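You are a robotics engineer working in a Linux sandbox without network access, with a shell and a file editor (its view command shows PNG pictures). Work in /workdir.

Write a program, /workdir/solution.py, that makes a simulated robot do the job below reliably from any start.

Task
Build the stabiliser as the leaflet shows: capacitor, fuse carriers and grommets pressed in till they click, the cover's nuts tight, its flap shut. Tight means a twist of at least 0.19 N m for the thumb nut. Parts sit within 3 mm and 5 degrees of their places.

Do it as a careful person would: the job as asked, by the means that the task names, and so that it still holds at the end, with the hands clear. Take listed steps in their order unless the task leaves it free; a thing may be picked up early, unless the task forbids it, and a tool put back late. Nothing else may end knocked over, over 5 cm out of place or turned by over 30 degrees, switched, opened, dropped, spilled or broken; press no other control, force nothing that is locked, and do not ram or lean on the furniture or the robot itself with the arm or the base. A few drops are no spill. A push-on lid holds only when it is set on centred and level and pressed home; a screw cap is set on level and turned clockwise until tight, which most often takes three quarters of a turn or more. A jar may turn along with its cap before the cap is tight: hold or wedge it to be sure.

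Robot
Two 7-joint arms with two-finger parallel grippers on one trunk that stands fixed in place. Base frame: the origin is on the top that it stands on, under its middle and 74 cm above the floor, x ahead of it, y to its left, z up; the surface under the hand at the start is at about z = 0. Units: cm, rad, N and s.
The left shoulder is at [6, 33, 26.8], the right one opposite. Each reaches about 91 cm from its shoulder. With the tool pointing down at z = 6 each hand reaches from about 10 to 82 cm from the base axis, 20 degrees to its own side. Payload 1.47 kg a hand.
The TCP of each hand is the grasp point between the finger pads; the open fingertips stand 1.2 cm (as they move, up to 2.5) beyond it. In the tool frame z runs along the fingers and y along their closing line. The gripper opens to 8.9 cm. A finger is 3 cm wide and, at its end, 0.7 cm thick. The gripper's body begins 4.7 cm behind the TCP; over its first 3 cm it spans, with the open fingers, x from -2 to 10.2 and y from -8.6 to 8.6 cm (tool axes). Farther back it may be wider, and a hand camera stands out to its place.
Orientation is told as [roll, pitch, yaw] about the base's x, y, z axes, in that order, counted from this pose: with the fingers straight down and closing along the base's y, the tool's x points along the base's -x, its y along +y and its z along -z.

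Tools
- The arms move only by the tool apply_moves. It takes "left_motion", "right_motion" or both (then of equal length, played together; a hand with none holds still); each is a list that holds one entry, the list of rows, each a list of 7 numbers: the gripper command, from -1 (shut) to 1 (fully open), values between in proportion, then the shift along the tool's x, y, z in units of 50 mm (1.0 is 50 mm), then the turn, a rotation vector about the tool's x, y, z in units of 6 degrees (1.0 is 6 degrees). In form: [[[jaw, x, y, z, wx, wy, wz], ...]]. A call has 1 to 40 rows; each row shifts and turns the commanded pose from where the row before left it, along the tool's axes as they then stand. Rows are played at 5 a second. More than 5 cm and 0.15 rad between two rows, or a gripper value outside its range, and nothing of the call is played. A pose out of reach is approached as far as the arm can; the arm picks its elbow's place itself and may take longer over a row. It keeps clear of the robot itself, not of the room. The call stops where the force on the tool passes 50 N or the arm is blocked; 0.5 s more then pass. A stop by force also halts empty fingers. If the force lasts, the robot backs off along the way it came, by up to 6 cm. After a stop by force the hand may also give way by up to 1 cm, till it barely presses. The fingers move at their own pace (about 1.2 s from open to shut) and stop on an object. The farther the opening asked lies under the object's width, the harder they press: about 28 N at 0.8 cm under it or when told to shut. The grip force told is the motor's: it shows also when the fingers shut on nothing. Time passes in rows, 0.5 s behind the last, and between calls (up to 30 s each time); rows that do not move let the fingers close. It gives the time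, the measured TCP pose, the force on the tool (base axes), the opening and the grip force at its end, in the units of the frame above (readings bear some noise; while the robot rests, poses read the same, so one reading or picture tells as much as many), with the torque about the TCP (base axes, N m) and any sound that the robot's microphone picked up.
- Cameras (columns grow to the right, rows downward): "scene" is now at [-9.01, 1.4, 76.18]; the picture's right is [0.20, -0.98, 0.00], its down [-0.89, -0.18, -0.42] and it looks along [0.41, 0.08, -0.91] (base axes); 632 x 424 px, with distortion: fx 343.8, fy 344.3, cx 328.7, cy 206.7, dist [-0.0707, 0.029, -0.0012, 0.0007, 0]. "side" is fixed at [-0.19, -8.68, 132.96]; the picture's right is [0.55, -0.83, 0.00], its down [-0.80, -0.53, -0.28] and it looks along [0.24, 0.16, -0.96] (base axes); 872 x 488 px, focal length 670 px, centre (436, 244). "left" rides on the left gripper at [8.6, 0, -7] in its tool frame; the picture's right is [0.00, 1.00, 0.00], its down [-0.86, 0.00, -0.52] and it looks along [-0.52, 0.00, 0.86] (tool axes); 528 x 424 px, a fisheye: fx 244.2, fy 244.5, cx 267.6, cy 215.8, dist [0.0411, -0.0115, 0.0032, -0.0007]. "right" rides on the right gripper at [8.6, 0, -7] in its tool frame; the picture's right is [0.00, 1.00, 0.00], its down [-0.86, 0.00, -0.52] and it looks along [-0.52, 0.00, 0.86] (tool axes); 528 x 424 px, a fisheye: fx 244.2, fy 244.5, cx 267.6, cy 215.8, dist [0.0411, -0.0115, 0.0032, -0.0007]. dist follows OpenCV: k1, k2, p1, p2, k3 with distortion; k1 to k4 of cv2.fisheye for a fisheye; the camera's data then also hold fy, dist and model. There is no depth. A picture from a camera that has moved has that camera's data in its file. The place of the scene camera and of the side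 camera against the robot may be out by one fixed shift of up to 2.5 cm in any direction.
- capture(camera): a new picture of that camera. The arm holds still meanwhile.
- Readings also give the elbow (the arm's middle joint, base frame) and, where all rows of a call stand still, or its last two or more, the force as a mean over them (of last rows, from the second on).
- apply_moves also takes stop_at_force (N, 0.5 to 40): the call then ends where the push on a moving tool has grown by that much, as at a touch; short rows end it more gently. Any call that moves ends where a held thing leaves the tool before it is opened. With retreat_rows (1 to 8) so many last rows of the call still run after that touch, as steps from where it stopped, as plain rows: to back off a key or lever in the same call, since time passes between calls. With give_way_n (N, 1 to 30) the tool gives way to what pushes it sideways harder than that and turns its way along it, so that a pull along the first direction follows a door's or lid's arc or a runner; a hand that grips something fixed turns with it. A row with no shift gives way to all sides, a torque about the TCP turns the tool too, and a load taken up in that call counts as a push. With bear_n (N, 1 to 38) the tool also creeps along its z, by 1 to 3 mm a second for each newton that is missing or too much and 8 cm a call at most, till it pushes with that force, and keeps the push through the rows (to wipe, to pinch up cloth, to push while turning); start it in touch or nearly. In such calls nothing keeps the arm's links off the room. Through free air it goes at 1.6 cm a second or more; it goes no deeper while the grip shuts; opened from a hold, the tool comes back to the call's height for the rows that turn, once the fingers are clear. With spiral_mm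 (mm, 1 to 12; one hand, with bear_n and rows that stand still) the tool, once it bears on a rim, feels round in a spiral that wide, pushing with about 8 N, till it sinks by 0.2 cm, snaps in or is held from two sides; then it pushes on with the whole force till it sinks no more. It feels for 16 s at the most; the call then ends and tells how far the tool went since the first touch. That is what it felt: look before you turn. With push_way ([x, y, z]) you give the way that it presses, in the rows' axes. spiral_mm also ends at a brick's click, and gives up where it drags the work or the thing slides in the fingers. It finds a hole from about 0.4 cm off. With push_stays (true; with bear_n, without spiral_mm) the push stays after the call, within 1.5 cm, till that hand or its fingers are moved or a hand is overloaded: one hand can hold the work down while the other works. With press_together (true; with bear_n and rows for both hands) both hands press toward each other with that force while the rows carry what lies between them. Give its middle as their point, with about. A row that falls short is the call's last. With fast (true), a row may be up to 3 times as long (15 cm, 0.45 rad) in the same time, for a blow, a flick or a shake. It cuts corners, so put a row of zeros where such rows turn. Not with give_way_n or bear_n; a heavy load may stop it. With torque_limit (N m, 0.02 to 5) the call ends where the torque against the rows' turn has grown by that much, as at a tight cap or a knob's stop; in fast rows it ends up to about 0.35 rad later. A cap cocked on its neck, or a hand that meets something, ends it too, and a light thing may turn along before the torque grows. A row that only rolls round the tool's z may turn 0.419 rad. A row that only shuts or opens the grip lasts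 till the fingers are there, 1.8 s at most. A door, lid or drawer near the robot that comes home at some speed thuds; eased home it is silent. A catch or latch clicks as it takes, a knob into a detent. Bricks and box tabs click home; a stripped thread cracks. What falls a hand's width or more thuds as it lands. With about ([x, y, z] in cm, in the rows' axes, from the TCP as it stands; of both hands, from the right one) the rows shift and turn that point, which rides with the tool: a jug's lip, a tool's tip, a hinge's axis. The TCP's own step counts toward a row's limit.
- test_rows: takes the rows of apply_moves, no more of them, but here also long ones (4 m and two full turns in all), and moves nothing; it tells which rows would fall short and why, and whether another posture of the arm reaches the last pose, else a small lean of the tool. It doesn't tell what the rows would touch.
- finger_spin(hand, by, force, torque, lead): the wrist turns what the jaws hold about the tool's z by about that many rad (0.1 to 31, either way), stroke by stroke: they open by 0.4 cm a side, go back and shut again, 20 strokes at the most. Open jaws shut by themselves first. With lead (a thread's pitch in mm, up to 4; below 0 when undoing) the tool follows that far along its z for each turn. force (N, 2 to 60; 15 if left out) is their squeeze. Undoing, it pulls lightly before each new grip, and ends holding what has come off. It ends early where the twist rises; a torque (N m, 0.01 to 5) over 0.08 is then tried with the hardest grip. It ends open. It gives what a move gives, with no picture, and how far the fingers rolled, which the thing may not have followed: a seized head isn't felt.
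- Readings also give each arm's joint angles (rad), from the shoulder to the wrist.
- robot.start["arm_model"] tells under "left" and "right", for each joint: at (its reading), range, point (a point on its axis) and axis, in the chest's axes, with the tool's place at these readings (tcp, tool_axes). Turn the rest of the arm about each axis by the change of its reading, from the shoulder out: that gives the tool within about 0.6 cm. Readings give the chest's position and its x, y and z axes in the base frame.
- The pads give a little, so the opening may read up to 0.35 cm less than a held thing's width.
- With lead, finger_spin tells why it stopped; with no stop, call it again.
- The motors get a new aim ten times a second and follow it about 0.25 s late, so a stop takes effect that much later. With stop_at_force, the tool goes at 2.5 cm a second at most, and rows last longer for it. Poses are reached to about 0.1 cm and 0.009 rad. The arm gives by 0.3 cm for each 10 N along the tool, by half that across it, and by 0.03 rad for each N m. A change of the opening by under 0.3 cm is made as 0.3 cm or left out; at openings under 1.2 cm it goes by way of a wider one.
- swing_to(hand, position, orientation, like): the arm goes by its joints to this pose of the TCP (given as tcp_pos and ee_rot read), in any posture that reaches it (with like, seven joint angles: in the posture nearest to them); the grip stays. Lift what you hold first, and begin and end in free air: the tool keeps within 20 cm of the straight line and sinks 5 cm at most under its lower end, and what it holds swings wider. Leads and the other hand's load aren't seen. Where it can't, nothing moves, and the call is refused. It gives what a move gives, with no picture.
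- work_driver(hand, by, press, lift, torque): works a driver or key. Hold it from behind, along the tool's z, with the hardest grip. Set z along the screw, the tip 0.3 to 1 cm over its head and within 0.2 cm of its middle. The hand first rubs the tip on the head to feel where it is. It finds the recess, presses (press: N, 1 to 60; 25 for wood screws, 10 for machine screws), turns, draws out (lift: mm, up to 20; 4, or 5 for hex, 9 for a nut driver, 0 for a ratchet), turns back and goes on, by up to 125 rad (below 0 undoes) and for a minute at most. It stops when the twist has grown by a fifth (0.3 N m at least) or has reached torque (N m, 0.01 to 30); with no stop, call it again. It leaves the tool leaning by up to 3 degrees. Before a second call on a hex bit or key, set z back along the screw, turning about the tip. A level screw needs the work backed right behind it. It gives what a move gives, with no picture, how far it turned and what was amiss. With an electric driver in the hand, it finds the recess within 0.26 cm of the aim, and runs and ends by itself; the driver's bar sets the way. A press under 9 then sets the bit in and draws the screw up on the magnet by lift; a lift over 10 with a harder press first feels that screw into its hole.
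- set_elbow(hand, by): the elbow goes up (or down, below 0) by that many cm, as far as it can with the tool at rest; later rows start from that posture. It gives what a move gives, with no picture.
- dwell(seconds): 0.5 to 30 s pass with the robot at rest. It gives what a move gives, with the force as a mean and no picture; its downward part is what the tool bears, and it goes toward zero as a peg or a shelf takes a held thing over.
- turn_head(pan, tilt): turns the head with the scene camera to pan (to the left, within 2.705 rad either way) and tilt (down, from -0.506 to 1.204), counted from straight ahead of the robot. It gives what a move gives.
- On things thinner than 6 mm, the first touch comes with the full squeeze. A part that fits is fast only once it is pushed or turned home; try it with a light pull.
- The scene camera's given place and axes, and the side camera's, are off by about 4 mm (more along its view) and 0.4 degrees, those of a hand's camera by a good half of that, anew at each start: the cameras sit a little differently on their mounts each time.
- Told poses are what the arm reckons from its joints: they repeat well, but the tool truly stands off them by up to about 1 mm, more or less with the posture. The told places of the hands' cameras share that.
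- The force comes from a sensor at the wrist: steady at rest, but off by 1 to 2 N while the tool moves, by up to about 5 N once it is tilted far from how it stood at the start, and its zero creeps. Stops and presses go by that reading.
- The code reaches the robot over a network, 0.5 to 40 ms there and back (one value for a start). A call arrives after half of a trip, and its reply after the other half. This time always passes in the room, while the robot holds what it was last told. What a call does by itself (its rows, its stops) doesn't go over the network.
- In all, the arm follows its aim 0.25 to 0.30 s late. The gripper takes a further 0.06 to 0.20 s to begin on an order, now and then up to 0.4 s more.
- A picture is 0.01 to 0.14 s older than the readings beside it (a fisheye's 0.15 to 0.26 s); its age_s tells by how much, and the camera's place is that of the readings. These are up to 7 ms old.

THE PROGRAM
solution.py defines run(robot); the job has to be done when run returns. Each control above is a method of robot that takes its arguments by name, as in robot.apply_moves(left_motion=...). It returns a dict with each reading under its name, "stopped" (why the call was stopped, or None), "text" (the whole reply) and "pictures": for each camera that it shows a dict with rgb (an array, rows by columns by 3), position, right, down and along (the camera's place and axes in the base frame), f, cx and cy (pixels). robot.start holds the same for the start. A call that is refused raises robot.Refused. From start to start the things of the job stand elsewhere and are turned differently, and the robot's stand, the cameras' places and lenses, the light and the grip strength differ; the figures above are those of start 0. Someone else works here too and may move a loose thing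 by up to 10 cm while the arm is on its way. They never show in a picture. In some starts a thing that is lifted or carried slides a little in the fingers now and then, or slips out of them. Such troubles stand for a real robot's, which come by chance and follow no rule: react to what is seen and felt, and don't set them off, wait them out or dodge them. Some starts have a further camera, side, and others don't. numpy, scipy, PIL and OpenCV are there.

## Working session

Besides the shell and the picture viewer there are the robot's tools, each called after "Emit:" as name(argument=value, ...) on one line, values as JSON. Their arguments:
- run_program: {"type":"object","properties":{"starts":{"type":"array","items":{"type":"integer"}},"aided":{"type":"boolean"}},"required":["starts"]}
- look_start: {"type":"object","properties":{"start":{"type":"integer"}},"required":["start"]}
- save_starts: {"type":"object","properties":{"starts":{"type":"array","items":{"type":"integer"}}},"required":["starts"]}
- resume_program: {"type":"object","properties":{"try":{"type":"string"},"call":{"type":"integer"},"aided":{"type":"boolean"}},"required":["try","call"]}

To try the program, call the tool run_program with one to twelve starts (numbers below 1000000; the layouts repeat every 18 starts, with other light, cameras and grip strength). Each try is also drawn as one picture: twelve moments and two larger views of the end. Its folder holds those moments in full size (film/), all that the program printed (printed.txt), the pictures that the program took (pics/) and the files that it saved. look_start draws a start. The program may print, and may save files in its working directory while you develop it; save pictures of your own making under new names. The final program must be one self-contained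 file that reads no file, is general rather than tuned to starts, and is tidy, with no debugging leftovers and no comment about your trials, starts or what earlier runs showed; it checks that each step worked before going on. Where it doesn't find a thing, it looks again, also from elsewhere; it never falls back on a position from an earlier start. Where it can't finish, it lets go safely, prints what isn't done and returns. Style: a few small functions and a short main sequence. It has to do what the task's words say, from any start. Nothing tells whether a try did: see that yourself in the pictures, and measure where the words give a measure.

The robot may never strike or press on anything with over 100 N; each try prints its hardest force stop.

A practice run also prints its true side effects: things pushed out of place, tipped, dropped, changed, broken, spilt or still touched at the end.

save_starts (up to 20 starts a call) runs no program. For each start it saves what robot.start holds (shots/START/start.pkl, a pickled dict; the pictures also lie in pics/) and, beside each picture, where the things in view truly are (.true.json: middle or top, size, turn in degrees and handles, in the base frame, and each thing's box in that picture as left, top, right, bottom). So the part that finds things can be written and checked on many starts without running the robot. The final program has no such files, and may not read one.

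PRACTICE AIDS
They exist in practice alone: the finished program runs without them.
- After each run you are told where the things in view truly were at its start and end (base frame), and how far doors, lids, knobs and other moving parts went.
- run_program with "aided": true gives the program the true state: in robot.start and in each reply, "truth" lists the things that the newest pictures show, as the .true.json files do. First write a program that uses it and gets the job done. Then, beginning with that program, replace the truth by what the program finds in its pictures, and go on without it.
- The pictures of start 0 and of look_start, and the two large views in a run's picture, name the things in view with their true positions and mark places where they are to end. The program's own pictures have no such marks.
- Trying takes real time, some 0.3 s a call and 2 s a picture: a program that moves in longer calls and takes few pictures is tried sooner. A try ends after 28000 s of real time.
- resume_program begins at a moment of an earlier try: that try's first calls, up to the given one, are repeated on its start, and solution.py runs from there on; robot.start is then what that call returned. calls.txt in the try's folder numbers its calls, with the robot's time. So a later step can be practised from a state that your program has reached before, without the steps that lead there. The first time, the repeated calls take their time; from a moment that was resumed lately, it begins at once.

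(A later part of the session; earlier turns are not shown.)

```bash
cd /workdir && cat src/a_shapes.py src/b_parts.py src/c_pictures.py
```

```text
"""Builds the voltage stabiliser of the leaflet.

The hand cameras map the table and find each part by matching a small solid model to their
pictures. A part is then picked up, checked in the fingers and put in its place; one that lies
the wrong way up is first stood up on a free patch of table. Lengths are in cm, poses are 4 x 4
matrices, and most functions take whole stacks of poses at once.
"""
import contextlib
import functools
import itertools

import cv2
import numpy as np
from scipy import ndimage
from scipy.sparse.csgraph import dijkstra
from scipy.spatial import cKDTree
from scipy.spatial.transform import Rotation


class Trouble(Exception):
    """A step did not go as planned."""


class NoWay(Trouble):
    """An arm cannot get to a pose."""


class Stuck(Exception):
    """The job cannot be finished."""


# ---------------------------------------------------------------------------- poses

inv = np.linalg.inv
norm = np.linalg.norm
DOWN = np.diag([-1.0, 1, -1, 1])
CUBE = np.array(list(itertools.product((-1, 1), repeat=3)))


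def shift(x=0, y=0, z=0):
    offset = np.stack(np.broadcast_arrays(x, y, z), -1)
    pose = np.tile(np.eye(4), offset.shape[:-1] + (1, 1))
    pose[..., :3, 3] = offset
    return pose


def turn(axis, degrees):
    return nudge(np.radians(degrees)[..., None] * np.eye(6)[3 + "xyz".index(axis)])


def nudge(step):
    """The pose of a shift and a rotation vector, six numbers in all."""
    step = np.asarray(step, float)
    pose = shift(step[..., 0], step[..., 1], step[..., 2])
    pose[..., :3, :3] = Rotation.from_rotvec(step[..., 3:].reshape(-1, 3)).as_matrix().reshape(step.shape[:-1] + (3, 3))
    return pose


def step_of(pose):
    """The reverse of nudge."""
    spin = Rotation.from_matrix(pose[..., :3, :3].reshape(-1, 3, 3)).as_rotvec()
    return np.concatenate([pose[..., :3, 3], spin.reshape(pose.shape[:-2] + (3,))], -1)


def chain(*stacks):
    """Every product of one pose from each stack."""
    result = np.eye(4)[None]
    for stack in stacks:
        result = (result[:, None] @ np.reshape(stack, (-1, 4, 4))).reshape(-1, 4, 4)
    return result


def place(pose, points):
    return np.asarray(points, float) @ np.swapaxes(pose[..., :3, :3], -1, -2) + pose[..., None, :3, 3]


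def origin(pose):
    return pose[..., :3, 3]


def around(count):
    return turn("z", np.arange(count) * 360 / count)


# ---------------------------------------------------------------------------- shapes

def box(colour, x, y, z):
    return colour, *zip(x, y, z), False


def disc(colour, x, y, radius, z):
    return colour, (x - radius, y - radius, z[0]), (x + radius, y + radius, z[1]), True


def span(middle, half):
    return middle - half, middle + half


class Solid:
    """A shape made of boxes and upright cylinders. Of two colours named, the first is for faces that look up."""

    def __init__(self, *pieces):
        self.pieces = pieces
        colours, low, high, is_round = zip(*pieces)
        self.paints = np.array([name for colour in colours for name in (colour.split()[0], colour.split()[-1])] + ["shade"])
        low, high = np.minimum(low, high), np.maximum(low, high)
        self.middle, self.half, self.round = (high + low) / 2, (high - low) / 2, np.array(is_round)
        self.corners = np.array(list(itertools.product(*zip(low.min(0), high.max(0)))))
        self.centre = self.corners.mean(0)

    def distance(self, points):
        """How far the points are outside the shape."""
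        offset = abs(points[..., None, :] - self.middle)
        out = offset - self.half
        radial = norm(offset[..., :2], axis=-1, keepdims=True) - self.half[:, :1]
        out[..., :2] = np.where(self.round[:, None], radial * [1, 0] - [0, 99], out[..., :2])
        return (norm(np.maximum(out, 0), axis=-1) + np.minimum(out.max(-1), 0)).min(-1)

    def cast(self, poses, eye, rays):
        """How far each ray from the eye goes, and which paint it meets: see paints."""
        eye = place(inv(poses), [eye]).astype(np.float32)
        rays = (rays @ poses[..., :3, :3]).astype(np.float32) + 1e-9
        ways = np.moveaxis(rays, -1, 0).copy()
        depth, piece = np.full(ways.shape[1:], 1e4, np.float32), np.full(ways.shape[1:], -1)
        for k, (middle, half) in enumerate(zip(np.float32(self.middle), np.float32(self.half))):
            offset = np.moveaxis(middle - eye, -1, 0)
            along, reach = offset / ways, (half / abs(ways.T)).T
            if self.round[k]:
                square = (ways[:2] ** 2).sum(0)
                along[:2] = (offset * ways)[:2].sum(0) / square
                chord = along[0] ** 2 + (half[0] ** 2 - (offset[:2] ** 2).sum(0)) / square
                reach[:2] = np.sign(chord) * np.sqrt(abs(chord))
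            near, far = (along - reach).max(0), (along + reach).min(0)
            hit = (near < far) & (near < depth) & (near > 0)
            depth[hit], piece[hit] = near[hit], k
        normal = (eye + depth[..., None] * rays - self.middle[piece]) / self.half[piece]
        flat = abs(normal) >= abs(normal).max(-1, keepdims=True)
        flat[..., :2] |= self.round[piece][..., None] & (abs(normal[..., 2:]) < 0.99)
        flat[..., 2] &= ~flat[..., 0]
        upward = (normal * flat * poses[..., None, 2, :3]).sum(-1) > 0.5
        return depth, np.where(piece < 0, -1, 2 * piece + ~upward)

    def support(self, centres, radii):
        """How far each set of balls has to rise to rest on the shape."""
        aside = norm(np.maximum(abs(centres[..., None, :2] - self.middle[:, :2]) - self.half[:, :2], 0), axis=-1) + 0.2
        tops = np.where(aside < radii[:, None], (self.middle + self.half)[:, 2] + np.sqrt(abs(radii[:, None] ** 2 - aside ** 2)), 0)
        return (np.maximum(tops.max(-1), radii) - centres[..., 2]).max(-1)

    def edges(self, spacing):
        """Short strokes along all edges, as their two ends."""
        lines = []
        for middle, half, is_round in zip(self.middle, self.half, self.round):
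            rim = around(24)[:, :3, 0] if is_round else np.array([[1, 1, 0], [-1, 1, 0], [-1, -1, 0], [1, -1, 0]])
            top, foot = middle + half * (rim + [0, 0, 1]), middle + half * (rim - [0, 0, 1])
            lines += zip(top, np.roll(top, 1, 0))
            lines += [*zip(foot, np.roll(foot, 1, 0)), *zip(top, foot)] if half[2] > 0.03 or is_round else []
        stops = [np.linspace(a, b, int(norm(a - b) / spacing) + 2) for a, b in lines if norm(a - b) > 0.05]
        return np.vstack([points[:-1] for points in stops]), np.vstack([points[1:] for points in stops])

    def balls(self, least=0.0):
        """Balls (x, y, z, radius) that fill the shape."""
        rows = []
        for middle, half in zip(self.middle, self.half):
            radius = max(half.min(), least)
            room = np.maximum(half - radius, 0)
            steps = [np.linspace(-r, r, int(np.ceil(1.3 * r / radius)) + 1) for r in room]
            rows += [[*(middle + offset), radius] for offset in itertools.product(*steps)]
        return np.array(rows)


def fingertip(opening):
    """How far the fingers reach beyond the TCP."""
    return np.sqrt(5.8 ** 2 - (opening / 2 - 0.8) ** 2) - 3.3


def gripper(opening):
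    tip, pad = fingertip(opening), opening / 2
    fingers = [box("black", span(0, x), (side * (pad + near), side * (pad + far)), (tip - back, tip - front))
               for side in (-1, 1)
               for x, near, far, front, back in ((1.5, 0, 0.7, 0, 0.8), (1.5, 0, 1.25, 0.8, 4),
                                                 (1, 0.2, 3, 4, 6.4), (1, 1.3, 4.7, 6, 8.6))]
    return Solid(*fingers,
                 box("white", span(0, 3), span(0, 5.8), (-11, -4.4)), box("white", span(0, 4.3), span(0, 5.5), (-17, -9)),
                 box("white", (-6.6, -2.6), span(0, 2.6), (-13.6, -7.1)),
                 box("black", (6.8, 11.2), span(0, 2.2), (-10.2, -5.8)), box("black", (3, 8.5), span(0, 1.9), (-13.3, -8.5)))
# ---------------------------------------------------------------------------- the parts

FUSES, NOTCHES, STUDS = (-2.1, -6.1), (1.4, 6.02), (-9.57, 9.57)
WALLS = [((-10.7, 10.7), (4.8, 5)), ((-10.7, -10.5), (-5, 5)), ((10.5, 10.7), (-5, 5)),
         ((-10.7, 0.56), (-5, -4.8)), ((2.24, 5.18), (-5, -4.8)), ((6.86, 10.7), (-5, -4.8))]
CASE = Solid(box("blue", span(0, 10.7), span(0, 5), (0, 0.8)), box("blue", (0, 7), (-5, -4.8), (0, 3.6)),
             *[box("rim blue", x, y, (0, 6.6)) for x, y in WALLS],
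             box("shade", FUSES, span(0, 2.5), (0.3, 0.85)), *[box("white shade", span(x, 1.2), span(0, 2.5), (0.3, 3.4)) for x in FUSES],
             *[box("shade", span(x, 0.175), span(y, 0.556), (3.4, 3.41)) for x in FUSES for y in (-1.4, 1.4)],
             *[box("blue", span(x, 0.9), span(0, 0.9), (0, 6.57)) for x in STUDS],
             *[disc("any", x, 0, 0.25, (6.57, 8.2)) for x in STUDS],
             box("any", span(2.3, 2.25), span(2.3, 1.1), (0.3, 4.95)), box("any", (0.8, 3.8), (0.1, 4.5), (1, 4.2)),
             disc("any", 6.8, 1.4, 1.65, (0.3, 2.27)))
OPEN_FLAP = [box("any", span(-4, 3.75), y, z) for y, z in (((3.1, 4.2), (0.8, 3)), ((3.9, 5), (3, 5.2)), ((4.6, 5.8), (5.2, 7.3)))]
COVER = Solid(*[box("white shade", x, span(0, 5.2), (0.65, 0.8)) for x in ((-0.1, 10.95), (-10.95, -7.9))],
              *[box("white shade", (-7.9, -0.1), (3.32 * side, 5.2 * side), (0.65, 0.8)) for side in (-1, 1)],
              *[box("any", span(0, 10.95), (5.05 * side, 5.2 * side), (0, 0.65)) for side in (-1, 1)],
              *[box("any", (10.8 * side, 10.95 * side), span(0, 5.2), (0, 0.65)) for side in (-1, 1)],
              box("black soot", span(0.8, 0.55), span(0, 3), (3, 4.2)),
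              *[box("any", span(0.8, 0.4), span(y, 0.4), (0.8, 3)) for y in (-2.5, 2.5)],
              *OPEN_FLAP, box("any", span(-4, 0.7), (5, 6.6), (4.8, 6.3)),
              *[disc("any", x, 0, 0.7, (0.8, 1.2)) for x in STUDS],
              *[box("shade", span(5 + 2.39 * column, 1), span(0.757 * row, 0.13), (0.8, 0.81))
                for column in (-1, 0, 1) for row in np.arange(-4.5, 5)])
CAPACITOR = Solid(disc("navy teal", 0, 0, 1.37, (0.05, 4.45)), *[disc("steel shade", 0, 0, 1.33, z) for z in ((0, 0.05), (4.45, 4.5))])
CARRIER = Solid(box("brown umber", span(0, 0.97), span(0, 2.27), (1.13, 3.47)),
                *[box("brass olive", span(0, 0.1), span(y, 0.5), (0, 1.13)) for y in (-1.4, 1.4)])
GROMMET = Solid(*[box("black soot", span(0, 1.2), (0.2 * side, 0.63 * side), (0, 2.4)) for side in (-1, 1)],
                box("soot", span(0, 0.82), span(0, 0.2), (0.38, 2.38)), box("black soot", span(0, 0.82), span(0, 0.2), (2.38, 2.4)))
NUT = Solid(disc("brass olive", 0, 0, 1.24, (0.4, 1.4)), disc("brass olive", 0, 0, 0.65, (0, 0.4)), disc("shade", 0, 0, 0.33, (-0.01, 1.41)))


def grips(width, *ways, frame=np.eye(4)):
    """Ways to hold a part, as its width and the tool's pose on it. Each way names the tool's lean and where the fingertips are."""
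    return [(width, frame @ shift(x, 0, z) @ turn("y", lean) @ DOWN @ turn("z", roll) @ shift(z=-fingertip(width)))
            for lean, x, z in ways for roll in (0, 180)]


class Kind:
    """A kind of thing: its shape, its telling colours with their heights, and how it may lie and be held.

    Its turns leave it as it is. Its entry is how far it stays above its seat if it misses, how much deeper it surely
    goes if not, and the force to feel that with."""

    def __init__(self, name, solid, signs, lying=(), turns=around(1), holds=(), stands=(0,), lean=45, entry=None):
        self.name, self.solid, self.signs, self.turns, self.holds = name, solid, signs, turns, holds
        self.lean, self.entry, self.size = lean, entry, norm(solid.corners[0] - solid.centre)
        self.rough = Solid(*[piece for piece, half in zip(solid.pieces, np.sort(solid.half)) if half[1] * half[2] > 0.004 * self.size ** 2])
        self.strokes = [shape.edges(0.1 * self.size ** 0.6) for shape in (solid, self.rough)]
        self.rests, self.stands = self.on_table([("y", 0), *lying]), self.on_table([("y", angle) for angle in stands])

    def on_table(self, ways):
        centred = np.array([turn(*way) for way in ways]) @ shift(*-self.solid.centre)
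        return shift(z=-place(centred, self.solid.corners)[..., 2].min(1)) @ centred

    def fit_cost(self, grip):
        return 0 if -grip[2, 2] > np.cos(np.radians(self.lean + 1)) else np.inf

    def joined(self, part, seat):
        """This kind with a part in it."""
        pieces = [(colour if part is cover else "any", low + origin(seat), high + origin(seat), is_round)
                  for colour, low, high, is_round in part.solid.pieces]
        signs, holds = ([("white", 6.8)], [(width, seat @ grip) for width, grip in part.holds]) if part is cover else (self.signs, self.holds)
        return Kind(self.name, Solid(*self.solid.pieces, *pieces), signs, holds=holds)


class Thing:
    def __init__(self, kind, pose, raised=False):
        self.kind, self.pose, self.raised = kind, pose, raised

    @property
    def centre(self):
        return place(self.pose, [self.kind.solid.centre])[0]


ACROSS = turn("z", 90)
case = Kind("case", CASE, [("blue", 3)], holds=[hold for x, y in ((2, 4.9), (-4, 4.9), (-2, -4.9))
                                               for hold in grips(0.2, (0, 0, 4.8), (25, 0, 5), (-25, 0, 5), frame=shift(x, y))])
cover = Kind("cover", COVER, [("white", 1.5)], entry=(1.55, 1.1, 4),
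             holds=grips(1.08, (0, 0, 2.6), (20, -0.3, 2.5), (-20, 0.3, 2.5), (-33, 0.5, 2.6), (-45, 0.7, 2.7), frame=shift(0.8) @ ACROSS))
capacitor = Kind("capacitor", CAPACITOR, [("steel", 4.5), ("navy", 2.2)], [("y", 90)], chain(around(24), [shift(), shift(z=4.5) @ DOWN]),
                 grips(2.76, (0, 0, 2.8), (20, -0.2, 2.8), (45, 0, 2.6)), entry=(1.47, 0.7, 5))
carrier = Kind("fuse carrier", CARRIER, [("brown", 1.6)], [("y", 90), ("y", 180), ("x", 90)], around(2),
               grips(4.6, (0, 0, 1.5), (20, 0, 1.9), (35, 0.4, 2.1), (45, 0.3, 2.35), (57, 0.1, 2.3), (70, -0.2, 2.3), (90, -0.7, 2.3),
                     (110, -0.2, 2.3), (123, 0.1, 2.3), (130, 0.25, 2.15), (180, 0, 3.1))
               + grips(2, (0, 0, 1.5), (45, 0.3, 2.3), (135, 0.3, 2.25), frame=ACROSS)
               + grips(3.47, (0, 0, -0.7), (45, 0.3, 0.3), frame=shift(z=1.735) @ turn("y", 90) @ ACROSS), [90], entry=(1.1, 0.3, 8))
grommet = Kind("grommet", GROMMET, [("black", 1.4)], [("x", 90)], around(2),
               grips(1.27, (0, 0, 0.7), (20, -0.1, 0.9), (33, -0.1, 1.1), (45, 0.1, 1.3))
               + grips(2.4, (0, 0, 0.7), (25, 0, 0.9), (45, 0.6, 1.3), frame=ACROSS), lean=33, entry=(3.3, 1.3, 5))
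nut = Kind("thumb nut", NUT, [("brass", 1.1)], [("y", 90), ("y", 180)], around(12),
           grips(2.48, (0, 0, 0.3), (15, -0.3, 0.65), (30, -0.6, 1), (45, -0.6, 1.3), (85, -0.6, 1.7), (120, -0.8, -0.05)),
           [0, 25, 100], lean=0, entry=(1.27, 0.4, 3))
# ---------------------------------------------------------------------------- pictures

class View:
    """A picture with its camera. Colours are told as logarithms, against the green of the table, and with how burnt out they are."""

    def __init__(self, picture, tool=None, opening=0.0, mount=np.eye(4)):
        self.told = shift(*picture["position"])
        axes = np.transpose([picture["right"], picture["down"], picture["along"]])
        self.told[:3, :3] = Rotation.from_matrix(axes).as_matrix()
        self.pose, self.tool = self.told @ mount, tool
        self.focus = np.array([picture["f"], picture.get("fy", picture["f"])])
        self.centre = np.array([picture["cx"], picture["cy"]])
        self.bend, self.fisheye = picture.get("dist", np.zeros(5)), picture.get("model") == "fisheye"
        self.rgb = np.asarray(picture["rgb"], np.float32)
        self.size = np.array(self.rgb.shape[1::-1])
        smooth = np.log(cv2.GaussianBlur(self.rgb, (0, 0), 0.8) + 8)
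        self.clear = np.ones(self.rgb.shape[:2], bool)
        if tool is not None:
            column, row = np.meshgrid(*map(np.arange, self.size)) - self.centre[:, None, None]
            self.clear = (np.hypot(column, row) <= 265) & (row <= 138)
            self.blank(Solid(*gripper(opening).pieces[:8]), tool, [0.15, 0.03, 0.1])
        self.table = self.table_colour(smooth[self.clear][::7])
        self.colour = np.float32(np.dstack([(smooth - self.table) @ TONES.T, np.clip(2 * smooth.mean(2) - 10.1, 0, 1)]))
        self.usual, self.depth = density(self.colour, "table") * (1 - self.colour[..., 3]), np.full(self.clear.shape, 1e4, np.float32)
        self.green = (abs(self.colour[..., 1]) < 0.06) & (abs(self.colour[..., 2]) < 0.08) & self.clear & (abs(self.colour[..., 0] + 0.1) < 0.7)

    def blank(self, solid, pose, margin=0.2):
        """Leaves out the pixels that a shape hides."""
        mask = self.clear.astype(np.uint8)
        for middle, half in zip(solid.middle, solid.half):
            outline = self.project(place(pose, middle + (half + margin) * CUBE))
            cv2.fillConvexPoly(mask, cv2.convexHull(outline.round().astype(np.int32)), 0)
        self.clear = mask > 0

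    def expect(self, thing):
        """Takes a known thing, in place of the table, as the background against which others show. Returns the view."""
        rays, towards = self.rays(np.indices(self.size).T), thing.centre - origin(self.pose)
        near = norm(np.cross(rays, towards), axis=-1) < thing.kind.size
        (self.depth[near],), (paint,) = thing.kind.solid.cast(thing.pose[None], origin(self.pose), rays[near])
        names = np.full(near.shape, "", object)
        names[near] = np.where(paint < 0, "", thing.kind.solid.paints[paint])
        for name in set(names[near]) - {""}:
            alike = (name, "black", "soot") if name in ("any", "shade") else (name,)
            self.usual[names == name] = np.max([density(self.colour[names == name], key) for key in alike], 0)
        return self

    def table_colour(self, pixels):
        tone = pixels @ TONES.T
        green = np.array([4.4, 0.16, 0.05])
        for width in (0.09, 0.06, 0.05, 0.05):
            pick = norm((tone - green)[:, 1:] * [1.7, 1], axis=1) < width
            green = np.median(tone[pick], 0) if pick.sum() > 100 else green
        return inv(TONES) @ green

    def project(self, points):
        """Pixels of points; what lies behind the camera goes far outside the picture."""
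        local = (points - origin(self.pose)) @ self.pose[:3, :3]
        off_axis = np.hypot(local[..., 0], local[..., 1]) + 1e-9
        angle = np.arctan2(off_axis, local[..., 2])
        k, r = self.bend, angle if self.fisheye else np.tan(np.minimum(angle, 1.5))
        s = r * r
        r = r * (1 + s * (k[0] + s * (k[1] + s * (k[2] + s * k[3]))) if self.fisheye else 1 + s * (k[0] + s * k[1]))
        return local[..., :2] * (np.where(angle < 1.2, r, 9) / off_axis)[..., None] * self.focus + self.centre

    def rays(self, pixels):
        """Directions of a hand camera's pixels."""
        flat = (pixels - self.centre) / self.focus
        angle = r = norm(flat, axis=-1, keepdims=True) + 1e-9
        for _ in range(6):
            angle = r / np.polyval([*self.bend[::-1], 1], angle * angle)
        return np.concatenate([flat / r * np.sin(angle), np.cos(angle)], -1) @ self.pose[:3, :3].T

    def read(self, image, pixels):
        """The image's values at the nearest pixels, zero outside it."""
        inside = ((pixels >= 0) & (pixels < self.size - 1)).all(-1)
        index = np.where(inside[..., None], pixels + 0.5, 0).astype(int)
        values = image[index[..., 1], index[..., 0]]
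        values[~inside] = 0
        return values


TONES = np.array([[1 / 3, 1 / 3, 1 / 3], [-0.5, 1, -0.5], [0.5, 0, -0.5]], np.float32)
GREY = np.array([-0.14, 0], np.float32)
# Brightness, greenness and warmth; their spreads; and the brightness at which glare has washed the colour out.
COLOURS = {"table": (-0.2, 0, 0, 0.55, 0.035, 0.04, 9), "white": (0.85, -0.137, -0.005, 0.25, 0.025, 0.025, 9),
           "blue": (-0.3, -0.105, -0.115, 0.5, 0.03, 0.03, 9), "rim": (0.7, -0.11, -0.09, 0.45, 0.04, 0.06, 9),
           "steel": (0.7, -0.14, -0.025, 0.35, 0.025, 0.035, 9), "grey": (0, -0.1, 0, 0.45, 0.05, 0.04, 9),
           "black": (-0.55, -0.15, -0.022, 0.3, 0.028, 0.025, 9), "soot": (-1.2, -0.1, -0.01, 0.38, 0.05, 0.03, 9),
           "navy": (-0.2, -0.2, -0.32, 0.45, 0.06, 0.09, 0.9), "teal": (-0.45, -0.12, -0.17, 0.35, 0.05, 0.11, 9),
           "brown": (-0.15, -0.25, 0.28, 0.45, 0.035, 0.055, 0.6), "umber": (-0.8, -0.12, 0.19, 0.35, 0.07, 0.1, 9),
           "brass": (0.15, 0.245, 0.6, 0.65, 0.065, 0.1, 9), "olive": (-0.55, 0.13, 0.3, 0.35, 0.11, 0.2, 9),
           "shade": (-0.9, 0, 0.2, 0.7, 0.2, 0.35, 9), "any": (0, -0.12, 0, 1, 0.08, 0.25, 9)}


def likeness(colours, name):
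    """From 0 to 1, how much the colours are like the named one. The brighter they are, the more it may be washed out."""
    mean, spread, glare = np.split(np.float32(COLOURS[name]), [3, 6])
    offset, wash = (colours[..., :3] - mean) / spread, np.insert(GREY - mean[1:], 0, 0) / spread
    most = np.clip(colours[..., :1] + 1 - glare, colours[..., 3:] * (name != "table"), 1)
    offset -= wash * np.clip((offset * wash).sum(-1, keepdims=True) / (wash @ wash), 0, most)
    return (1 + (offset ** 2).sum(-1) / 12) ** -4


def density(colours, name):
    return likeness(colours, name) / np.float32(np.prod(COLOURS[name][3:6]))


def evidence(colours, usual, name):
    """From -1 to 1, how much the colours speak for the named one and against the usual background and the clutter on it."""
    doubt = 0.05 if name in ("white", "blue", "steel", "black", "navy", "brown", "brass") else 0.3
    return np.log(doubt + np.minimum(density(colours, name) / (usual + 12), 15)) / 3
```

```bash
cd /workdir && cat src/d_fitting.py src/e_room.py
```

```text
# ---------------------------------------------------------------------------- fitting shapes to pictures

def about(pose, point, steps):
    """The pose, shifted and turned about one of its points by steps in the room's axes."""
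    pivot = shift(*np.moveaxis(place(pose, [point])[..., 0, :], -1, 0))
    return pivot @ nudge(steps) @ inv(pivot) @ pose


def judge(kind, views, spot, count=26):
    """A function that scores poses near a spot by the colours, and tells how much of what it might score that is."""
    samples, limit = [], 0
    for view in views:
        steps = np.linspace(-1, 1, count) * (1.1 * kind.size + 0.7) * view.focus[0] / norm(spot - origin(view.pose))
        pixels = view.project(spot) + np.reshape(np.meshgrid(steps, steps), (2, -1)).T
        pixels = pixels[view.read(view.clear, pixels)]
        colours, usual, behind = (view.read(image, pixels) for image in (view.colour, view.usual, view.depth))
        table = {name: evidence(colours, usual, name) for name in set(kind.rough.paints)}
        gains = np.array([table[name] for name in kind.rough.paints[:-1]] + [0 * usual])
        samples.append((origin(view.pose), view.rays(pixels), behind, gains))
        limit += np.max([table[name] for name, _ in kind.signs if name in table], 0, initial=0).sum()

    def verdict(poses):
        total, area = 0, 0
        for eye, rays, behind, gains in samples:
            depth, paint = kind.rough.cast(poses, eye, rays)
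            paint[depth > behind + 0.4] = -1
            total, area = total + gains[paint, np.arange(len(rays))].sum(1), area + (paint >= 0).sum(1)
        return total / (np.maximum(area, limit) + 10), total
    return verdict


def shows(views, thing):
    """How well a thing explains the colours at its place."""
    return judge(thing.kind, views, thing.centre)(thing.pose[None])[0][0]


def settle(kind, poses, ground):
    """The poses, lifted out of the table, or else set down on a thing."""
    if ground is None:
        return shift(z=-np.minimum(place(poses, kind.solid.corners)[..., 2].min(1), 0)) @ poses
    balls = kind.rough.balls(0.4)
    return shift(z=ground.kind.solid.support(place(inv(ground.pose) @ poses, balls[:, :3]), balls[:, 3])) @ poses


def match(kind, views, spot, heights=(0,), ground=None):
    """For each way that a thing may lie near a spot, the best first: its score, how well it explains the colours, and its pose.

    Given heights above the table to start from, or something that it has fallen on, the thing may also lie raised and tilted."""
    verdict, random = judge(kind, views, spot), np.random.default_rng(0)
    tilt = 0.3 if ground else 0.07 * any(heights)
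    spread = np.array([0.6, 0.6, 0.5 * any(heights), tilt, tilt, min(0.3, 1.2 / kind.size)])
    best = []
    for rest in kind.rests:
        poses = settle(kind, chain(shift(*spot[:2], np.array(heights)), around(18), rest), ground)
        score = verdict(poses)[1]
        for scale in np.repeat([1, 0.6, 0.35, 0.2, 0.1], 2 if tilt else 1):
            keep = np.argsort(-score)[:int(3 + 6 * scale)]
            fresh = about(poses[random.choice(keep, 50)], kind.solid.centre, random.normal(size=(50, 6)) * spread * scale)
            fresh[:len(keep)] = about(poses[keep], kind.solid.middle[0], [0, 0, 0, 0, 0, np.pi])
            fresh = settle(kind, fresh, ground)
            poses, score = np.vstack([poses[keep], fresh]), np.r_[score[keep], verdict(fresh)[1]]
        best.append(poses[score.argmax()])
    quality, score = verdict(np.array(best))
    return [(score[k], quality[k], best[k]) for k in np.argsort(-score)]


def trace(kind, pose, view, reach):
    """Points on the shape's visible edges, the ways across them, and the pixels at which the picture has them."""
    starts, ends = kind.strokes[reach > 2]
    points = (starts + ends) / 2
    pixels, along = view.project(place(pose, points)), view.project(place(pose, ends)) - view.project(place(pose, starts))
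    across = along[:, ::-1] * [1, -1] / (norm(along, axis=1, keepdims=True) + 1e-9)
    depths, paints = kind.solid.cast(pose[None], origin(view.pose), view.rays(pixels + np.multiply.outer([-0.5, 0.5], across)))
    sides = kind.solid.paints[paints]
    vague = np.isin(sides, ("shade", "blue"))
    keep = ((sides[0] != sides[1]) & (sides != "any").all(0) & ~vague.all(0) & (depths.max(0) > norm(place(pose, points) - origin(view.pose), axis=1) - 0.3)
            & view.read(view.clear, pixels + np.multiply.outer([-2, 2], across)).all(0) & (norm(along, axis=1) > 0.6))
    points, pixels, across, sides, vague = points[keep], pixels[keep], across[keep], sides[:, keep], vague[:, keep]
    if not len(points):
        return points, across, pixels
    offsets = np.arange(-reach - 1.5, reach + 1.6, 0.5)
    line = (pixels[:, None] + offsets[:, None] * across[:, None]).astype(np.float32)
    rgb, colours = (cv2.remap(image, line, None, cv2.INTER_CUBIC) for image in (view.rgb, view.colour))
    left, right = alike = np.full((2,) + line.shape[:2], 0.3)
    for name in set(sides[~vague]):
        alike[sides == name] = likeness(colours, name)[np.nonzero(sides == name)[1]] + 0.003
    lean = np.log(left / right)
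    slope = norm(rgb[:, 4:] - rgb[:, :-4], axis=-1)
    before, at, after = slope[:, :-2], slope[:, 1:-1], slope[:, 2:]
    merit = at * (at >= before) * (at > after) * np.clip(lean[:, 1:-5] - lean[:, 5:-1], 0, 1) * np.sqrt(left[:, :-6] * right[:, 6:])
    peak = offsets[3:-3] + 0.25 * (after - before) / np.maximum(2 * at - before - after, 1e-6)
    offset = np.where(merit.max(1) > 0.3, peak[np.arange(len(peak)), merit.argmax(1)], 99)
    return points, across, pixels + offset[:, None] * across


def refine(kind, pose, views, freedom, frame=None, mount=np.zeros(6), reaches=(6, 3, 2, 2)):
    """Pulls a pose on to the edges in the pictures, as far as its freedom in that frame lets it.

    Returns the pose, the share of its edges that were met, and a correction of the camera's mount within the given freedom."""
    frame = shift(*place(pose, [kind.solid.centre])[0]) if frame is None else frame
    scale, state = np.r_[freedom, mount], np.zeros(12)

    def seen(view, states):
        return view.pose @ inv(nudge(states[..., 6:] * mount)) @ inv(view.pose) @ frame @ nudge(states[..., :6] * freedom) @ inv(frame) @ pose

    for reach in reaches:
        traces = [trace(kind, seen(view, state), view, reach) for view in views]
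        weight = np.concatenate([np.full(len(points), 150 / (len(points) + 30)) for points, _, _ in traces])
        for tolerance in (0.8 * reach, 0.5 * reach + 0.5, 0.3 * reach + 0.9):
            states = state + 0.01 * np.eye(13, 12, -1)
            misfit = np.hstack([((view.project(place(seen(view, states), points)) - target) * across).sum(-1)
                                for view, (points, across, target) in zip(views, traces)])
            slopes = (misfit[1:] - misfit[0]) / 0.01
            pull = slopes * weight / (1 + (misfit[0] / tolerance) ** 2) ** 2
            state = state - np.linalg.solve(pull @ slopes.T + np.eye(12), pull @ misfit[0] + state)
    step = state * scale
    return frame @ nudge(step[:6]) @ inv(frame) @ pose, (abs(misfit[0]) < 1).sum() / (len(weight) + 5), nudge(step[6:])


def spots(kind, views, count):
    """The likeliest places for a thing: where a top view of it fits the maps of its telling colours, above all the last."""
    steps = np.arange(-int(kind.size / CELL) - 3, int(kind.size / CELL) + 4) * CELL
    rays = np.stack(np.meshgrid(steps, steps, [-200], indexing="ij"), -1).reshape(-1, 3)
    tops = kind.rough.paints[kind.rough.cast(chain(around(24), kind.rests), [0, 0, 200], rays)[1]].reshape(-1, len(steps), len(steps))
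    fits = []
    for colour, height in kind.signs:
        points, shown, seen = FLOOR + [0, 0, height], 0, 0.3
        for view in views:
            pixels = view.project(points)
            distance = norm(points - origin(view.pose), axis=-1)
            weight = view.read(view.clear, pixels) * (view.read(view.depth, pixels) > distance) * (30 / distance) ** 3
            shown, seen = shown + weight * likeness(view.read(view.colour, pixels), colour), seen + weight
        fits.append(np.max([cv2.filter2D(shown / seen, -1, mask / mask.sum() - ~mask / (~mask).sum(), borderType=cv2.BORDER_CONSTANT)
                            for mask in tops == colour if mask.any()], 0).clip(0))
    fit = np.sqrt(fits[-1] * (0.75 * fits[0] + 0.25 * fits[-1]))
    peaks = (fit == ndimage.maximum_filter(fit, len(steps) // 4 + 2)) & (fit > 0.07)
    return FLOOR[peaks][np.argsort(-fit[peaks])[:count]] + [0, 0, kind.solid.centre[2]]


def strays(kind, view, count=3):
    """The places on the view's background thing that show most of a part's colours."""
    gains = np.max([evidence(view.colour, view.usual, name) for name, _ in kind.signs], 0) * view.clear * (view.depth < 1e3)
    blobs = ndimage.gaussian_filter(gains.clip(0), 8)
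    peaks = np.argwhere((blobs == ndimage.maximum_filter(blobs, 31)) & (blobs > 0.1) & (view.depth < 1e3))
    peaks = peaks[np.argsort(-blobs[tuple(peaks.T)])[:count]]
    return origin(view.pose) + view.rays(peaks[:, ::-1]) * (ndimage.minimum_filter(view.depth, 9)[tuple(peaks.T)][:, None] - 1.5)


def best_views(kind, views, spot, count=3):
    """The views that show most of what lies at a spot."""
    points = spot + 0.6 * kind.size * around(12)[:, :3, 0]
    merit = np.array([view.read(view.clear, view.project(points)).mean() ** 2 / norm(spot - origin(view.pose)) ** 2 for view in views])
    return [views[k] for k in np.argsort(-merit)[:count] if merit[k] >= 0.2 * merit.max()]
# ---------------------------------------------------------------------------- the room

CELL = 0.5
FLOOR = np.stack(np.meshgrid(np.arange(-3, 72, CELL), np.arange(-80, 80, CELL), [0.0], indexing="ij"), -1)[:, :, 0]
LEVELS = np.array([0.3, 1, 1.7, 2.5, 3.5, 4.7, 6, 7.5, 9, 12, 15, 18, 21, 24, 28])
MAST = Solid(disc("black", 0, 0, 6, (0, 2)), box("black", (-4, 5), span(0, 4), (0, 12)),
             box("black", (-6, 3), span(0, 3), (0, 70)), box("black", (-16, 0), span(0, 9), (66, 90)))


def crease(views, along, across, axis):
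    """The first place across at which a dark line runs over the green: the foot of a wall, or None."""
    grid = np.zeros((len(across), len(along), 3))
    grid[..., axis], grid[..., 1 - axis] = across[:, None], along
    dips = []
    for view in views:
        pixels = view.project(grid)
        light = np.where(view.read((view.colour[..., 1] > -0.12) & view.clear, pixels), view.read(view.colour[..., 0], pixels), np.nan)
        dips.append(np.roll(light, 5, 0) + np.roll(light, -5, 0) - 2 * light)
    dips = np.ma.masked_invalid(np.hstack(dips)[5:-5])
    depth = np.where(dips.count(1) > 20, np.ma.median(dips, 1).filled(0), 0)
    first = np.argmax(depth > 0.3)
    return across[5 + first + depth[first:first + 8].argmax()] if depth[first] > 0.3 else None


def footprint(solid, pose):
    """How far each cell of the floor is from lying under a shape, and the height of the shape."""
    near = norm(FLOOR - place(pose, [solid.centre]) * [1, 1, 0], axis=-1) < norm(solid.corners[0] - solid.centre) + 3
    top, distance = min(place(pose, solid.corners)[:, 2].max(), 13), np.full(near.shape, np.inf)
    columns = FLOOR[near][:, None] + np.outer(np.arange(0.5, top, 0.5), [0, 0, 1])
    distance[near] = solid.distance(place(inv(pose), columns)).min(1)
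    return distance, top


class Room:
    """What the arms have to keep clear of: walls, known things, and a height map of all the rest."""

    def __init__(self):
        self.right, self.back = -99.0, 99.0
        self.fixtures, self.unit, self.seated, self.heard = [MAST], None, {}, ""
        self.setbacks, self.random = 0, np.random.default_rng(0)
        self.redraw([])

    def whim(self):
        """A random cost that grows with the setbacks, so that a choice that failed is not simply repeated."""
        return self.random.random() * min(self.setbacks, 3) / 3

    def redraw(self, views):
        """Starts the height map afresh from these views."""
        self.views = views
        self.free = np.zeros(FLOOR.shape[:2] + LEVELS.shape, bool)
        self.carve(*views)

    def join(self, name, kind, seat):
        """Counts a seated part as part of the case. The cover leaves a new view of the table behind."""
        self.unit.kind = self.unit.kind.joined(kind, seat)
        self.seated[name] = kind, seat
        if kind is cover:
            self.views = []

    def find_walls(self, views, doubt):
        right = crease(views, np.arange(-2, 65, 0.5), np.arange(-40, -100, -0.4), 1)
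        back = crease(views, np.arange(-70, -25, 0.5), np.arange(55, 100, 0.4), 0)
        self.right = self.right if right is None else right + doubt
        self.back = self.back if back is None else back - doubt

    def carve(self, *views):
        """Frees the space through which the views see bare table."""
        for view in views:
            bare = ndimage.binary_erosion(view.green)
            for k, z in enumerate(LEVELS):
                self.free[..., k] |= view.read(bare, view.project(FLOOR + [0, 0, z]))
        self.index()

    def clear(self, solid, pose, margin):
        """Takes a thing of known shape out of the height map."""
        distance, top = footprint(solid, pose)
        self.free[ndimage.binary_fill_holes(distance < margin)] = True
        self.free[(distance < 4) & (self.height <= 2.5 * top)] |= LEVELS >= max(top - 1.5, 6)
        self.index()

    def mark(self, solid, pose):
        """Puts a thing of known shape into the height map."""
        distance, top = footprint(solid, pose)
        self.free[distance < 0.3] &= LEVELS > top
        self.index()

    def index(self):
        """Works out the heights, without lone specks, and a tree of their surface."""
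        self.height = ndimage.grey_opening(np.where(self.free.any(2), LEVELS[self.free.argmax(2)], LEVELS[-1]) * ~self.free[..., 0], 2)
        lower = ndimage.minimum_filter(self.height, 3)
        skin = [FLOOR[(self.height >= z) & (lower < z) | (self.height == z)] + [0, 0, z] for z in LEVELS]
        self.tree = cKDTree(np.vstack(skin + [[[0, 0, -9]]]))

    def wall_distance(self, centres):
        return np.minimum(centres[..., 1] - self.right, self.back - centres[..., 0])

    def give_way(self, centres, radii):
        """Takes the side wall to be nearer than thought if an arm was stopped close to it."""
        reach = (centres[:, 1] - radii).min()
        if reach < self.right + 5:
            self.right = max(self.right, reach) + 1.5

    def gap(self, centres, radii):
        """The least clearance of each set of balls, up to 3 cm."""
        near = np.minimum(np.minimum(centres[..., 2], self.wall_distance(centres)), radii + 3)
        low = centres[..., 2] - radii < LEVELS[-1] + 3
        near[low] = np.minimum(near[low], self.tree.query(centres[low], distance_upper_bound=radii.max() + 3)[0])
        for solid, pose in [(solid, np.eye(4)) for solid in self.fixtures] + ([(self.unit.kind.solid, self.unit.pose)] if self.unit else []):
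            local = place(inv(pose), centres)
            close = norm(np.maximum(abs(local - solid.centre) - solid.corners[-1] + solid.centre, 0), axis=-1) < near
            if close.any():
                near[close] = np.minimum(near[close], solid.distance(local[close]))
        return (near - radii).min(-1)

    def hides(self, point, eyes):
        """Whether something stands between a point and each of the eyes."""
        ways = (eyes - point) / norm(eyes - point, axis=1, keepdims=True)
        points = point + ways[:, None] * np.arange(1, 18, 0.5)[:, None]
        hidden = self.gap(points[:, 10:], np.array([0.5])) < 0
        if self.unit and not self.in_case(point):
            hidden |= self.unit.kind.solid.distance(place(inv(self.unit.pose), points[:, 4:])).min(1) < 1
        return hidden

    def in_case(self, point):
        """Whether a point is within the outline of the case."""
        return (abs(place(inv(self.unit.pose), [point])[0, :2]) < [10.9, 5.3]).all()
```

```bash
cd /workdir && cat src/f_arm.py
```

```text
# ---------------------------------------------------------------------------- the arms

OPEN = 8.9
# The right arm stretched upright, from its shoulder: link, the two ends of a rod, and its radius with a margin.
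LINKS = [(0, (0, 0, -10), (0, 0, -2), 7), (2, (0, 7, 0), (0, 7, 11.5), 6.8), (2, (0, 0, 2), (0, 0, 23), 5.8),
         (3, (2, 1, 26), (5.2, 2, 29.3), 6), (4, (5.2, -7, 29.3), (-2.5, -7, 37.5), 7),
         (4, (-2.5, 0, 37.5), (-2.5, 0, 49), 5.7), (5, (-2.5, -4, 54), (-2.5, -5.5, 63.5), 6),
         (6, (-2.5, 2, 63.5), (-10.1, 0, 61), 5.5), (6, (-10.1, 0, 64), (-10.1, 0, 71), 5.5)]
SEEDS = [(swivel, lean) for swivel in (0, -0.6, 0.6, -1.2, 1.2) for lean in (-0.5, 0.5)]


class Arm:
    """One arm: its kinematics, its clearances and its motions."""

    def __init__(self, robot, side, room):
        self.robot, self.side, self.room, self.other = robot, side, room, None
        model, chest = robot.start["arm_model"][side], np.array(robot.start["chest position"])
        self.zero, self.limits = np.array(model["at"]), np.array(model["range"])
        self.points = np.array(model["point"]) + chest
        self.axes = np.array(model["axis"]) / norm(model["axis"], axis=1, keepdims=True)
        self.twists = np.zeros((7, 4, 4))
        self.twists[:, :3, :3] = np.cross(np.eye(3), self.axes[:, None])
        self.twists[:, :3, 3] = np.cross(self.points, self.axes)
        self.tool = shift(*(model["tcp"] + chest))
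        self.tool[:3, :3] = Rotation.from_matrix(np.transpose(model["tool_axes"])).as_matrix()
        self.sense = np.sign(self.axes[0, 2])
        rods = [(link, point * [1, self.sense, 1] + self.points[0], radius) for link, a, b, radius in LINKS
                for point in np.linspace(a, b, int(norm(np.subtract(a, b)) / 5) + 2)]
        self.link, centres, self.radii = map(np.array, zip(*rods))
        self.centres = place(inv(self.frames(np.zeros(7))[self.link]), centres[:, None])
        self.held, self.source, self.width = None, None, 0
        self.take(robot.start)
        self.opening, self.home = self.width, self.joints
        room.fixtures.append(Solid(disc("white", *self.points[0, :2], 6.5, (0, 1.5)), disc("white", *self.points[0, :2], 5.2, (0, 20))))
        self.eye, self.mount, self.calibrated = inv(self.pose) @ View(robot.start["pictures"][side]).told, np.eye(4), False

    def take(self, reply):
        self.reply = reply
        self.room.heard += " ".join(line for line in reply["text"].splitlines() if "heard" in line)
        self.pose = shift(*reply[self.side + "_tcp_pos"]) @ DOWN
        self.pose[:3, :3] = Rotation.from_euler("xyz", reply[self.side + "_ee_rot"]).as_matrix() @ DOWN[:3, :3]
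        self.joints = np.array(reply[self.side + "_joint angles"])
        before, self.width, self.force = self.width, reply[self.side + "_gripper_width"], np.array(reply[self.side + "_force"])
        if self.held and (self.width < (0.6 if before >= 0.6 else 0.1) or "left the tool" in reply["text"]):
            self.held = self.held if 0.1 < self.width < 0.6 else None
            raise Trouble("the part slipped")

    def frames(self, joints):
        """How each link is displaced at these joint angles."""
        frames = [np.broadcast_to(np.eye(4), joints.shape[:-1] + (4, 4))]
        for twist, angle in zip(self.twists, np.moveaxis(joints - self.zero, -1, 0)[..., None, None]):
            frames.append(frames[-1] @ (np.eye(4) + np.sin(angle) * twist + (1 - np.cos(angle)) * (twist @ twist)))
        return np.stack(frames, -3)

    def solve(self, goals, joints, rounds=25):
        """The joint angles nearest to the given ones that reach the goals, and whether they do."""
        for _ in range(rounds):
            frames = self.frames(joints)
            tool = frames[:, 7] @ self.tool
            axes = (frames[:, :7, :3, :3] @ self.axes[..., None])[..., 0]
            levers = origin(tool)[:, None] - place(frames[:, :7], self.points[:, None])[:, :, 0]
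            jacobian = np.concatenate([np.cross(axes, levers) / 30, axes], -1)
            spin = step_of(goals @ inv(tool))[:, 3:]
            error = np.hstack([(origin(goals) - origin(tool)) / 30, spin])
            step = (jacobian @ np.linalg.solve(np.swapaxes(jacobian, 1, 2) @ jacobian + 1e-3 * np.eye(6), error[..., None]))[..., 0]
            joints = joints + step / np.maximum(1, 2.5 * abs(step).max(1, keepdims=True))
        return joints, norm(error, axis=1) < 0.004

    def slack(self, joints):
        return np.minimum(joints - self.limits[:, 0], self.limits[:, 1] - joints).min(-1)

    def body(self, joints):
        return place(self.frames(joints)[..., self.link, :, :], self.centres)[..., 0, :]

    def hand(self):
        """Balls that fill the gripper and what it holds, in the tool's frame."""
        balls = gripper(max(self.width, 0)).balls()
        if self.held:
            load = self.held.kind.rough.balls(0.5)
            balls = np.vstack([balls, np.c_[place(self.held.pose, load[:, :3]), load[:, 3]]])
        return balls

    def gap(self, joints, hand=None):
        """The clearance of the arm in these postures: as things stand if the hand is given, else with the other arm at home."""
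        balls = gripper(4.0).balls(1.5) if hand is None else hand
        body, tips = self.body(joints), place(self.frames(joints)[:, 7] @ self.tool, balls[:, :3])
        centres, radii = np.concatenate([body, tips], 1), np.r_[self.radii, balls[:, 3]]
        outer, inner = np.r_[self.link >= 6, np.ones(len(balls), bool)], self.link <= 2
        other, palm = self.other, gripper(OPEN).balls(3)
        posture = other.home if hand is None else other.joints
        theirs = np.vstack([other.body(posture), place(other.frames(posture)[7] @ other.tool, palm[:, :3])])
        gaps = [self.room.gap(body[:, ~inner], self.radii[~inner]), (self.room.wall_distance(body) - self.radii).min(1),
                between(centres, radii, theirs[None], np.r_[other.radii, palm[:, 3]] + 1),
                between(centres[:, outer], radii[outer], body[:, inner], self.radii[inner])]
        return np.min(gaps + ([] if hand is None else [self.room.gap(tips, balls[:, 3])]), 0)

    def rate(self, joints, reached):
        """How awkward these postures are; infinite where they will not do."""
        cost = np.full(len(joints), np.inf)
        good = reached & (self.slack(joints) > 0.12)
        if good.any():
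            gap, joints = self.gap(joints[good]), joints[good]
            cost[good] = (np.where(gap > 0, 0.4 * (3 - gap), np.inf) + 0.4 * abs(joints[:, 2]) + 0.15 * abs(joints[:, 4])
                          + 3 * np.maximum(0.5 - self.slack(joints), 0) + 3 * np.maximum(0.5 - joints[:, [3, 5]].min(1), 0)
                          + np.maximum(-0.9 - joints[:, 1], 0) + 5 * np.maximum(abs(joints[:, 0] + joints[:, 2]) - 1.6, 0))
        return cost

    def postures(self, *stages):
        """For each series of poses the best posture to begin it in, and its cost."""
        wrist = place(stages[0], [[0, 0, -25]])[:, 0] - self.points[0]
        bearing = np.arctan2(wrist[:, 1], wrist[:, 0])
        roll = bearing - np.arctan2(stages[0][:, 1, 1], stages[0][:, 0, 1]) - np.pi / 2
        seeds = np.zeros((len(SEEDS), len(wrist), 7)) + [0, 0, 0, 1.8, 0, 1.4, 0]
        for seed, (swivel, lean) in zip(seeds, SEEDS):
            seed[:, 0], seed[:, 1], seed[:, 2], seed[:, 6] = self.sense * bearing + swivel, lean, -swivel, self.sense * roll
        first, reached = self.solve(np.tile(stages[0], (len(SEEDS), 1, 1)), seeds.reshape(-1, 7))
        joints = first = (first + np.pi) % (2 * np.pi) - np.pi
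        cost = self.rate(first, reached)
        for stage in stages[1:]:
            joints, reached = self.solve(np.tile(stage, (len(SEEDS), 1, 1)), joints, 8)
            cost = np.maximum(cost, self.rate(joints, reached & np.isfinite(cost)))
        cost = (cost + 0.1 * norm(first - self.joints, axis=1)).reshape(len(SEEDS), -1)
        return first.reshape(seeds.shape)[cost.argmin(0), np.arange(len(wrist))], cost.min(0)

    def passable(self, start, end):
        """Whether the arm can swing straight between two postures."""
        share = np.linspace(0, 1, int(abs(end - start).max() / 0.06) + 3)[:, None]
        path = start + share * (end - start)
        gaps, track = self.gap(path, self.hand()), origin(self.frames(path)[:, 7] @ self.tool)
        straight = track[0] + share * (track[-1] - track[0])
        return (gaps.min() > min(1.2, gaps[0] - 0.15, max(gaps[-1], 0) - 0.15)
                and norm(track - straight, axis=1).max() < 17 and track[:, 2].min() > straight[:, 2].min() - 4)

    def web(self, end):
        """Free postures around the way to a given one, the two ends first, and the cost of swinging between any two."""
        ends, random = np.array([self.joints, end]), self.room.random
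        tools = self.frames(ends)[:, 7] @ self.tool
        anchors = np.vstack([self.solve(away @ tools, ends)[0] for away in shift([0, 0, 0, 0, 8, 16], 0, [0, 4, 10, 18, 3, 8])] + [self.home])
        (first, second), (share, scale) = random.choice(anchors, (2, 600)), random.random((2, 600, 1))
        scatter = scale * random.normal(size=(600, 7)) * [0.5, 0.4, 0.5, 0.4, 0.3, 0.4, 0.3]
        nodes = np.vstack([anchors, first + share * (second - first) + scatter])
        gaps, costs = self.gap(nodes, self.hand()), self.rate(nodes, True)
        gaps[:2], costs[:2] = 3, 0
        usable = np.flatnonzero((gaps > 0.3) & (costs < 2.8))[:300]
        nodes, tolls = nodes[usable], 0.1 + np.maximum(1.5 - gaps[usable], 0) + 0.05 * costs[usable]
        return nodes, (nodes[:, None] - nodes) ** 2 @ [1, 1, 0.6, 0.6, 0.2, 0.3, 0.05] + tolls[:, None] + tolls

    def routes(self, end):
        """Series of postures that lead to the given one through free air."""
        if self.passable(self.joints, end):
            yield [end]
        for _ in range(2):
            yield from self.detours(*self.web(end), end)

    def detours(self, nodes, costs, end):
        costs[0, 1] = costs[1, 0] = 0
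        passable = functools.cache(lambda a, b: self.passable(nodes[a], nodes[b]))
        for _ in range(150):
            onward, way = dijkstra(costs, indices=1, return_predecessors=True)[1], [0]
            while onward[way[-1]] >= 0:
                way.append(onward[way[-1]])
            blocked = [stage for stage in zip(way, way[1:]) if not passable(*stage)]
            if way[-1] == 1 and not blocked:
                stops, blocked = way[:2], [way[:2]]
                for node in way[2:]:
                    stops = stops[:-1 if costs[stops[-2], node] and passable(stops[-2], node) else None] + [node]
                yield [*nodes[stops[1:-1]], end]
            for a, b in blocked:
                costs[a, b] = costs[b, a] = 0

    def swing(self, joints, pose=None):
        """Swings straight to a posture. Tells whether the robot agreed to."""
        pose = self.frames(joints)[7] @ self.tool if pose is None else pose
        angles = Rotation.from_matrix((pose @ DOWN)[:3, :3]).as_euler("xyz")
        try:
            self.take(self.robot.swing_to(hand=self.side, position=origin(pose).tolist(),
                                          orientation=angles.tolist(), like=joints.tolist()))
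        except self.robot.Refused:
            return False
        return True

    @property
    def parked(self):
        return abs(self.joints - self.home).max() < 0.25

    def park(self):
        if not self.parked:
            with contextlib.suppress(NoWay):
                self.travel(None, self.home)

    def travel(self, goal, joints):
        """Swings to a pose, in the given posture. Where the arm meets something it goes back a stage."""
        if joints is not self.home:
            self.other.park()
        routes = self.routes(joints)
        for _ in range(8):
            for via in next(routes, []):
                before = self.joints
                if not self.swing(via, goal if via is joints else None):
                    break
                if self.reply["stopped"]:
                    self.room.give_way(self.body(self.joints), self.radii)
                    self.swing(before)
                    raise NoWay("the arm met something")
                routes = self.routes(joints)
                if norm(self.body(self.joints) - self.body(via), axis=1).max() > 4:
                    break
                if via is joints:
                    return
        raise NoWay("the arm finds no free way")

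    def line(self, goal, opening=None, pace=2.5, pause=1, **options):
        """Moves the tool straight to a pose, by pace cm a row. Tells whether it got there unhindered."""
        self.opening = self.opening if opening is None else opening
        step = step_of(inv(self.pose) @ goal)
        count = int(min(max(norm(step[:3]) / pace, 25 * norm(step[3:]) / pace), 36)) + 1
        shifts = Rotation.from_rotvec(np.arange(count)[:, None] / count * step[3:]).inv().apply(step[:3] / count)
        jaw = float(np.clip(2 * self.opening / OPEN - 1, -1, 1))
        rows = [[jaw, *(row / 5).tolist(), *(np.degrees(step[3:]) / count / 6).tolist()] for row in shifts]
        self.take(self.robot.apply_moves(**{self.side + "_motion": [rows + [[jaw] + [0] * 6] * pause]}, **options))
        return not self.reply["stopped"] and "out of reach" not in self.reply["text"]

    def grip(self, opening):
        self.opening = opening
        row = [float(np.clip(2 * opening / OPEN - 1, -1, 1))] + [0] * 6
        self.take(self.robot.apply_moves(**{self.side + "_motion": [[row] * 3]}))

    def picture(self):
        """Lets the arm come to rest, as a picture is a little older than its readings, and takes one."""
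        self.take(self.robot.dwell(seconds=0.5))
        return View(self.robot.capture(camera=self.side)["pictures"][self.side], self.pose, self.width, self.mount)


def between(centres, radii, others, other_radii):
    """The least gap between two sets of balls."""
    squares = (centres ** 2).sum(-1)[..., None] + (others ** 2).sum(-1)[:, None] - 2 * centres @ np.swapaxes(others, 1, 2)
    return (np.sqrt(abs(squares)) - radii[:, None] - other_radii).min((1, 2))
```

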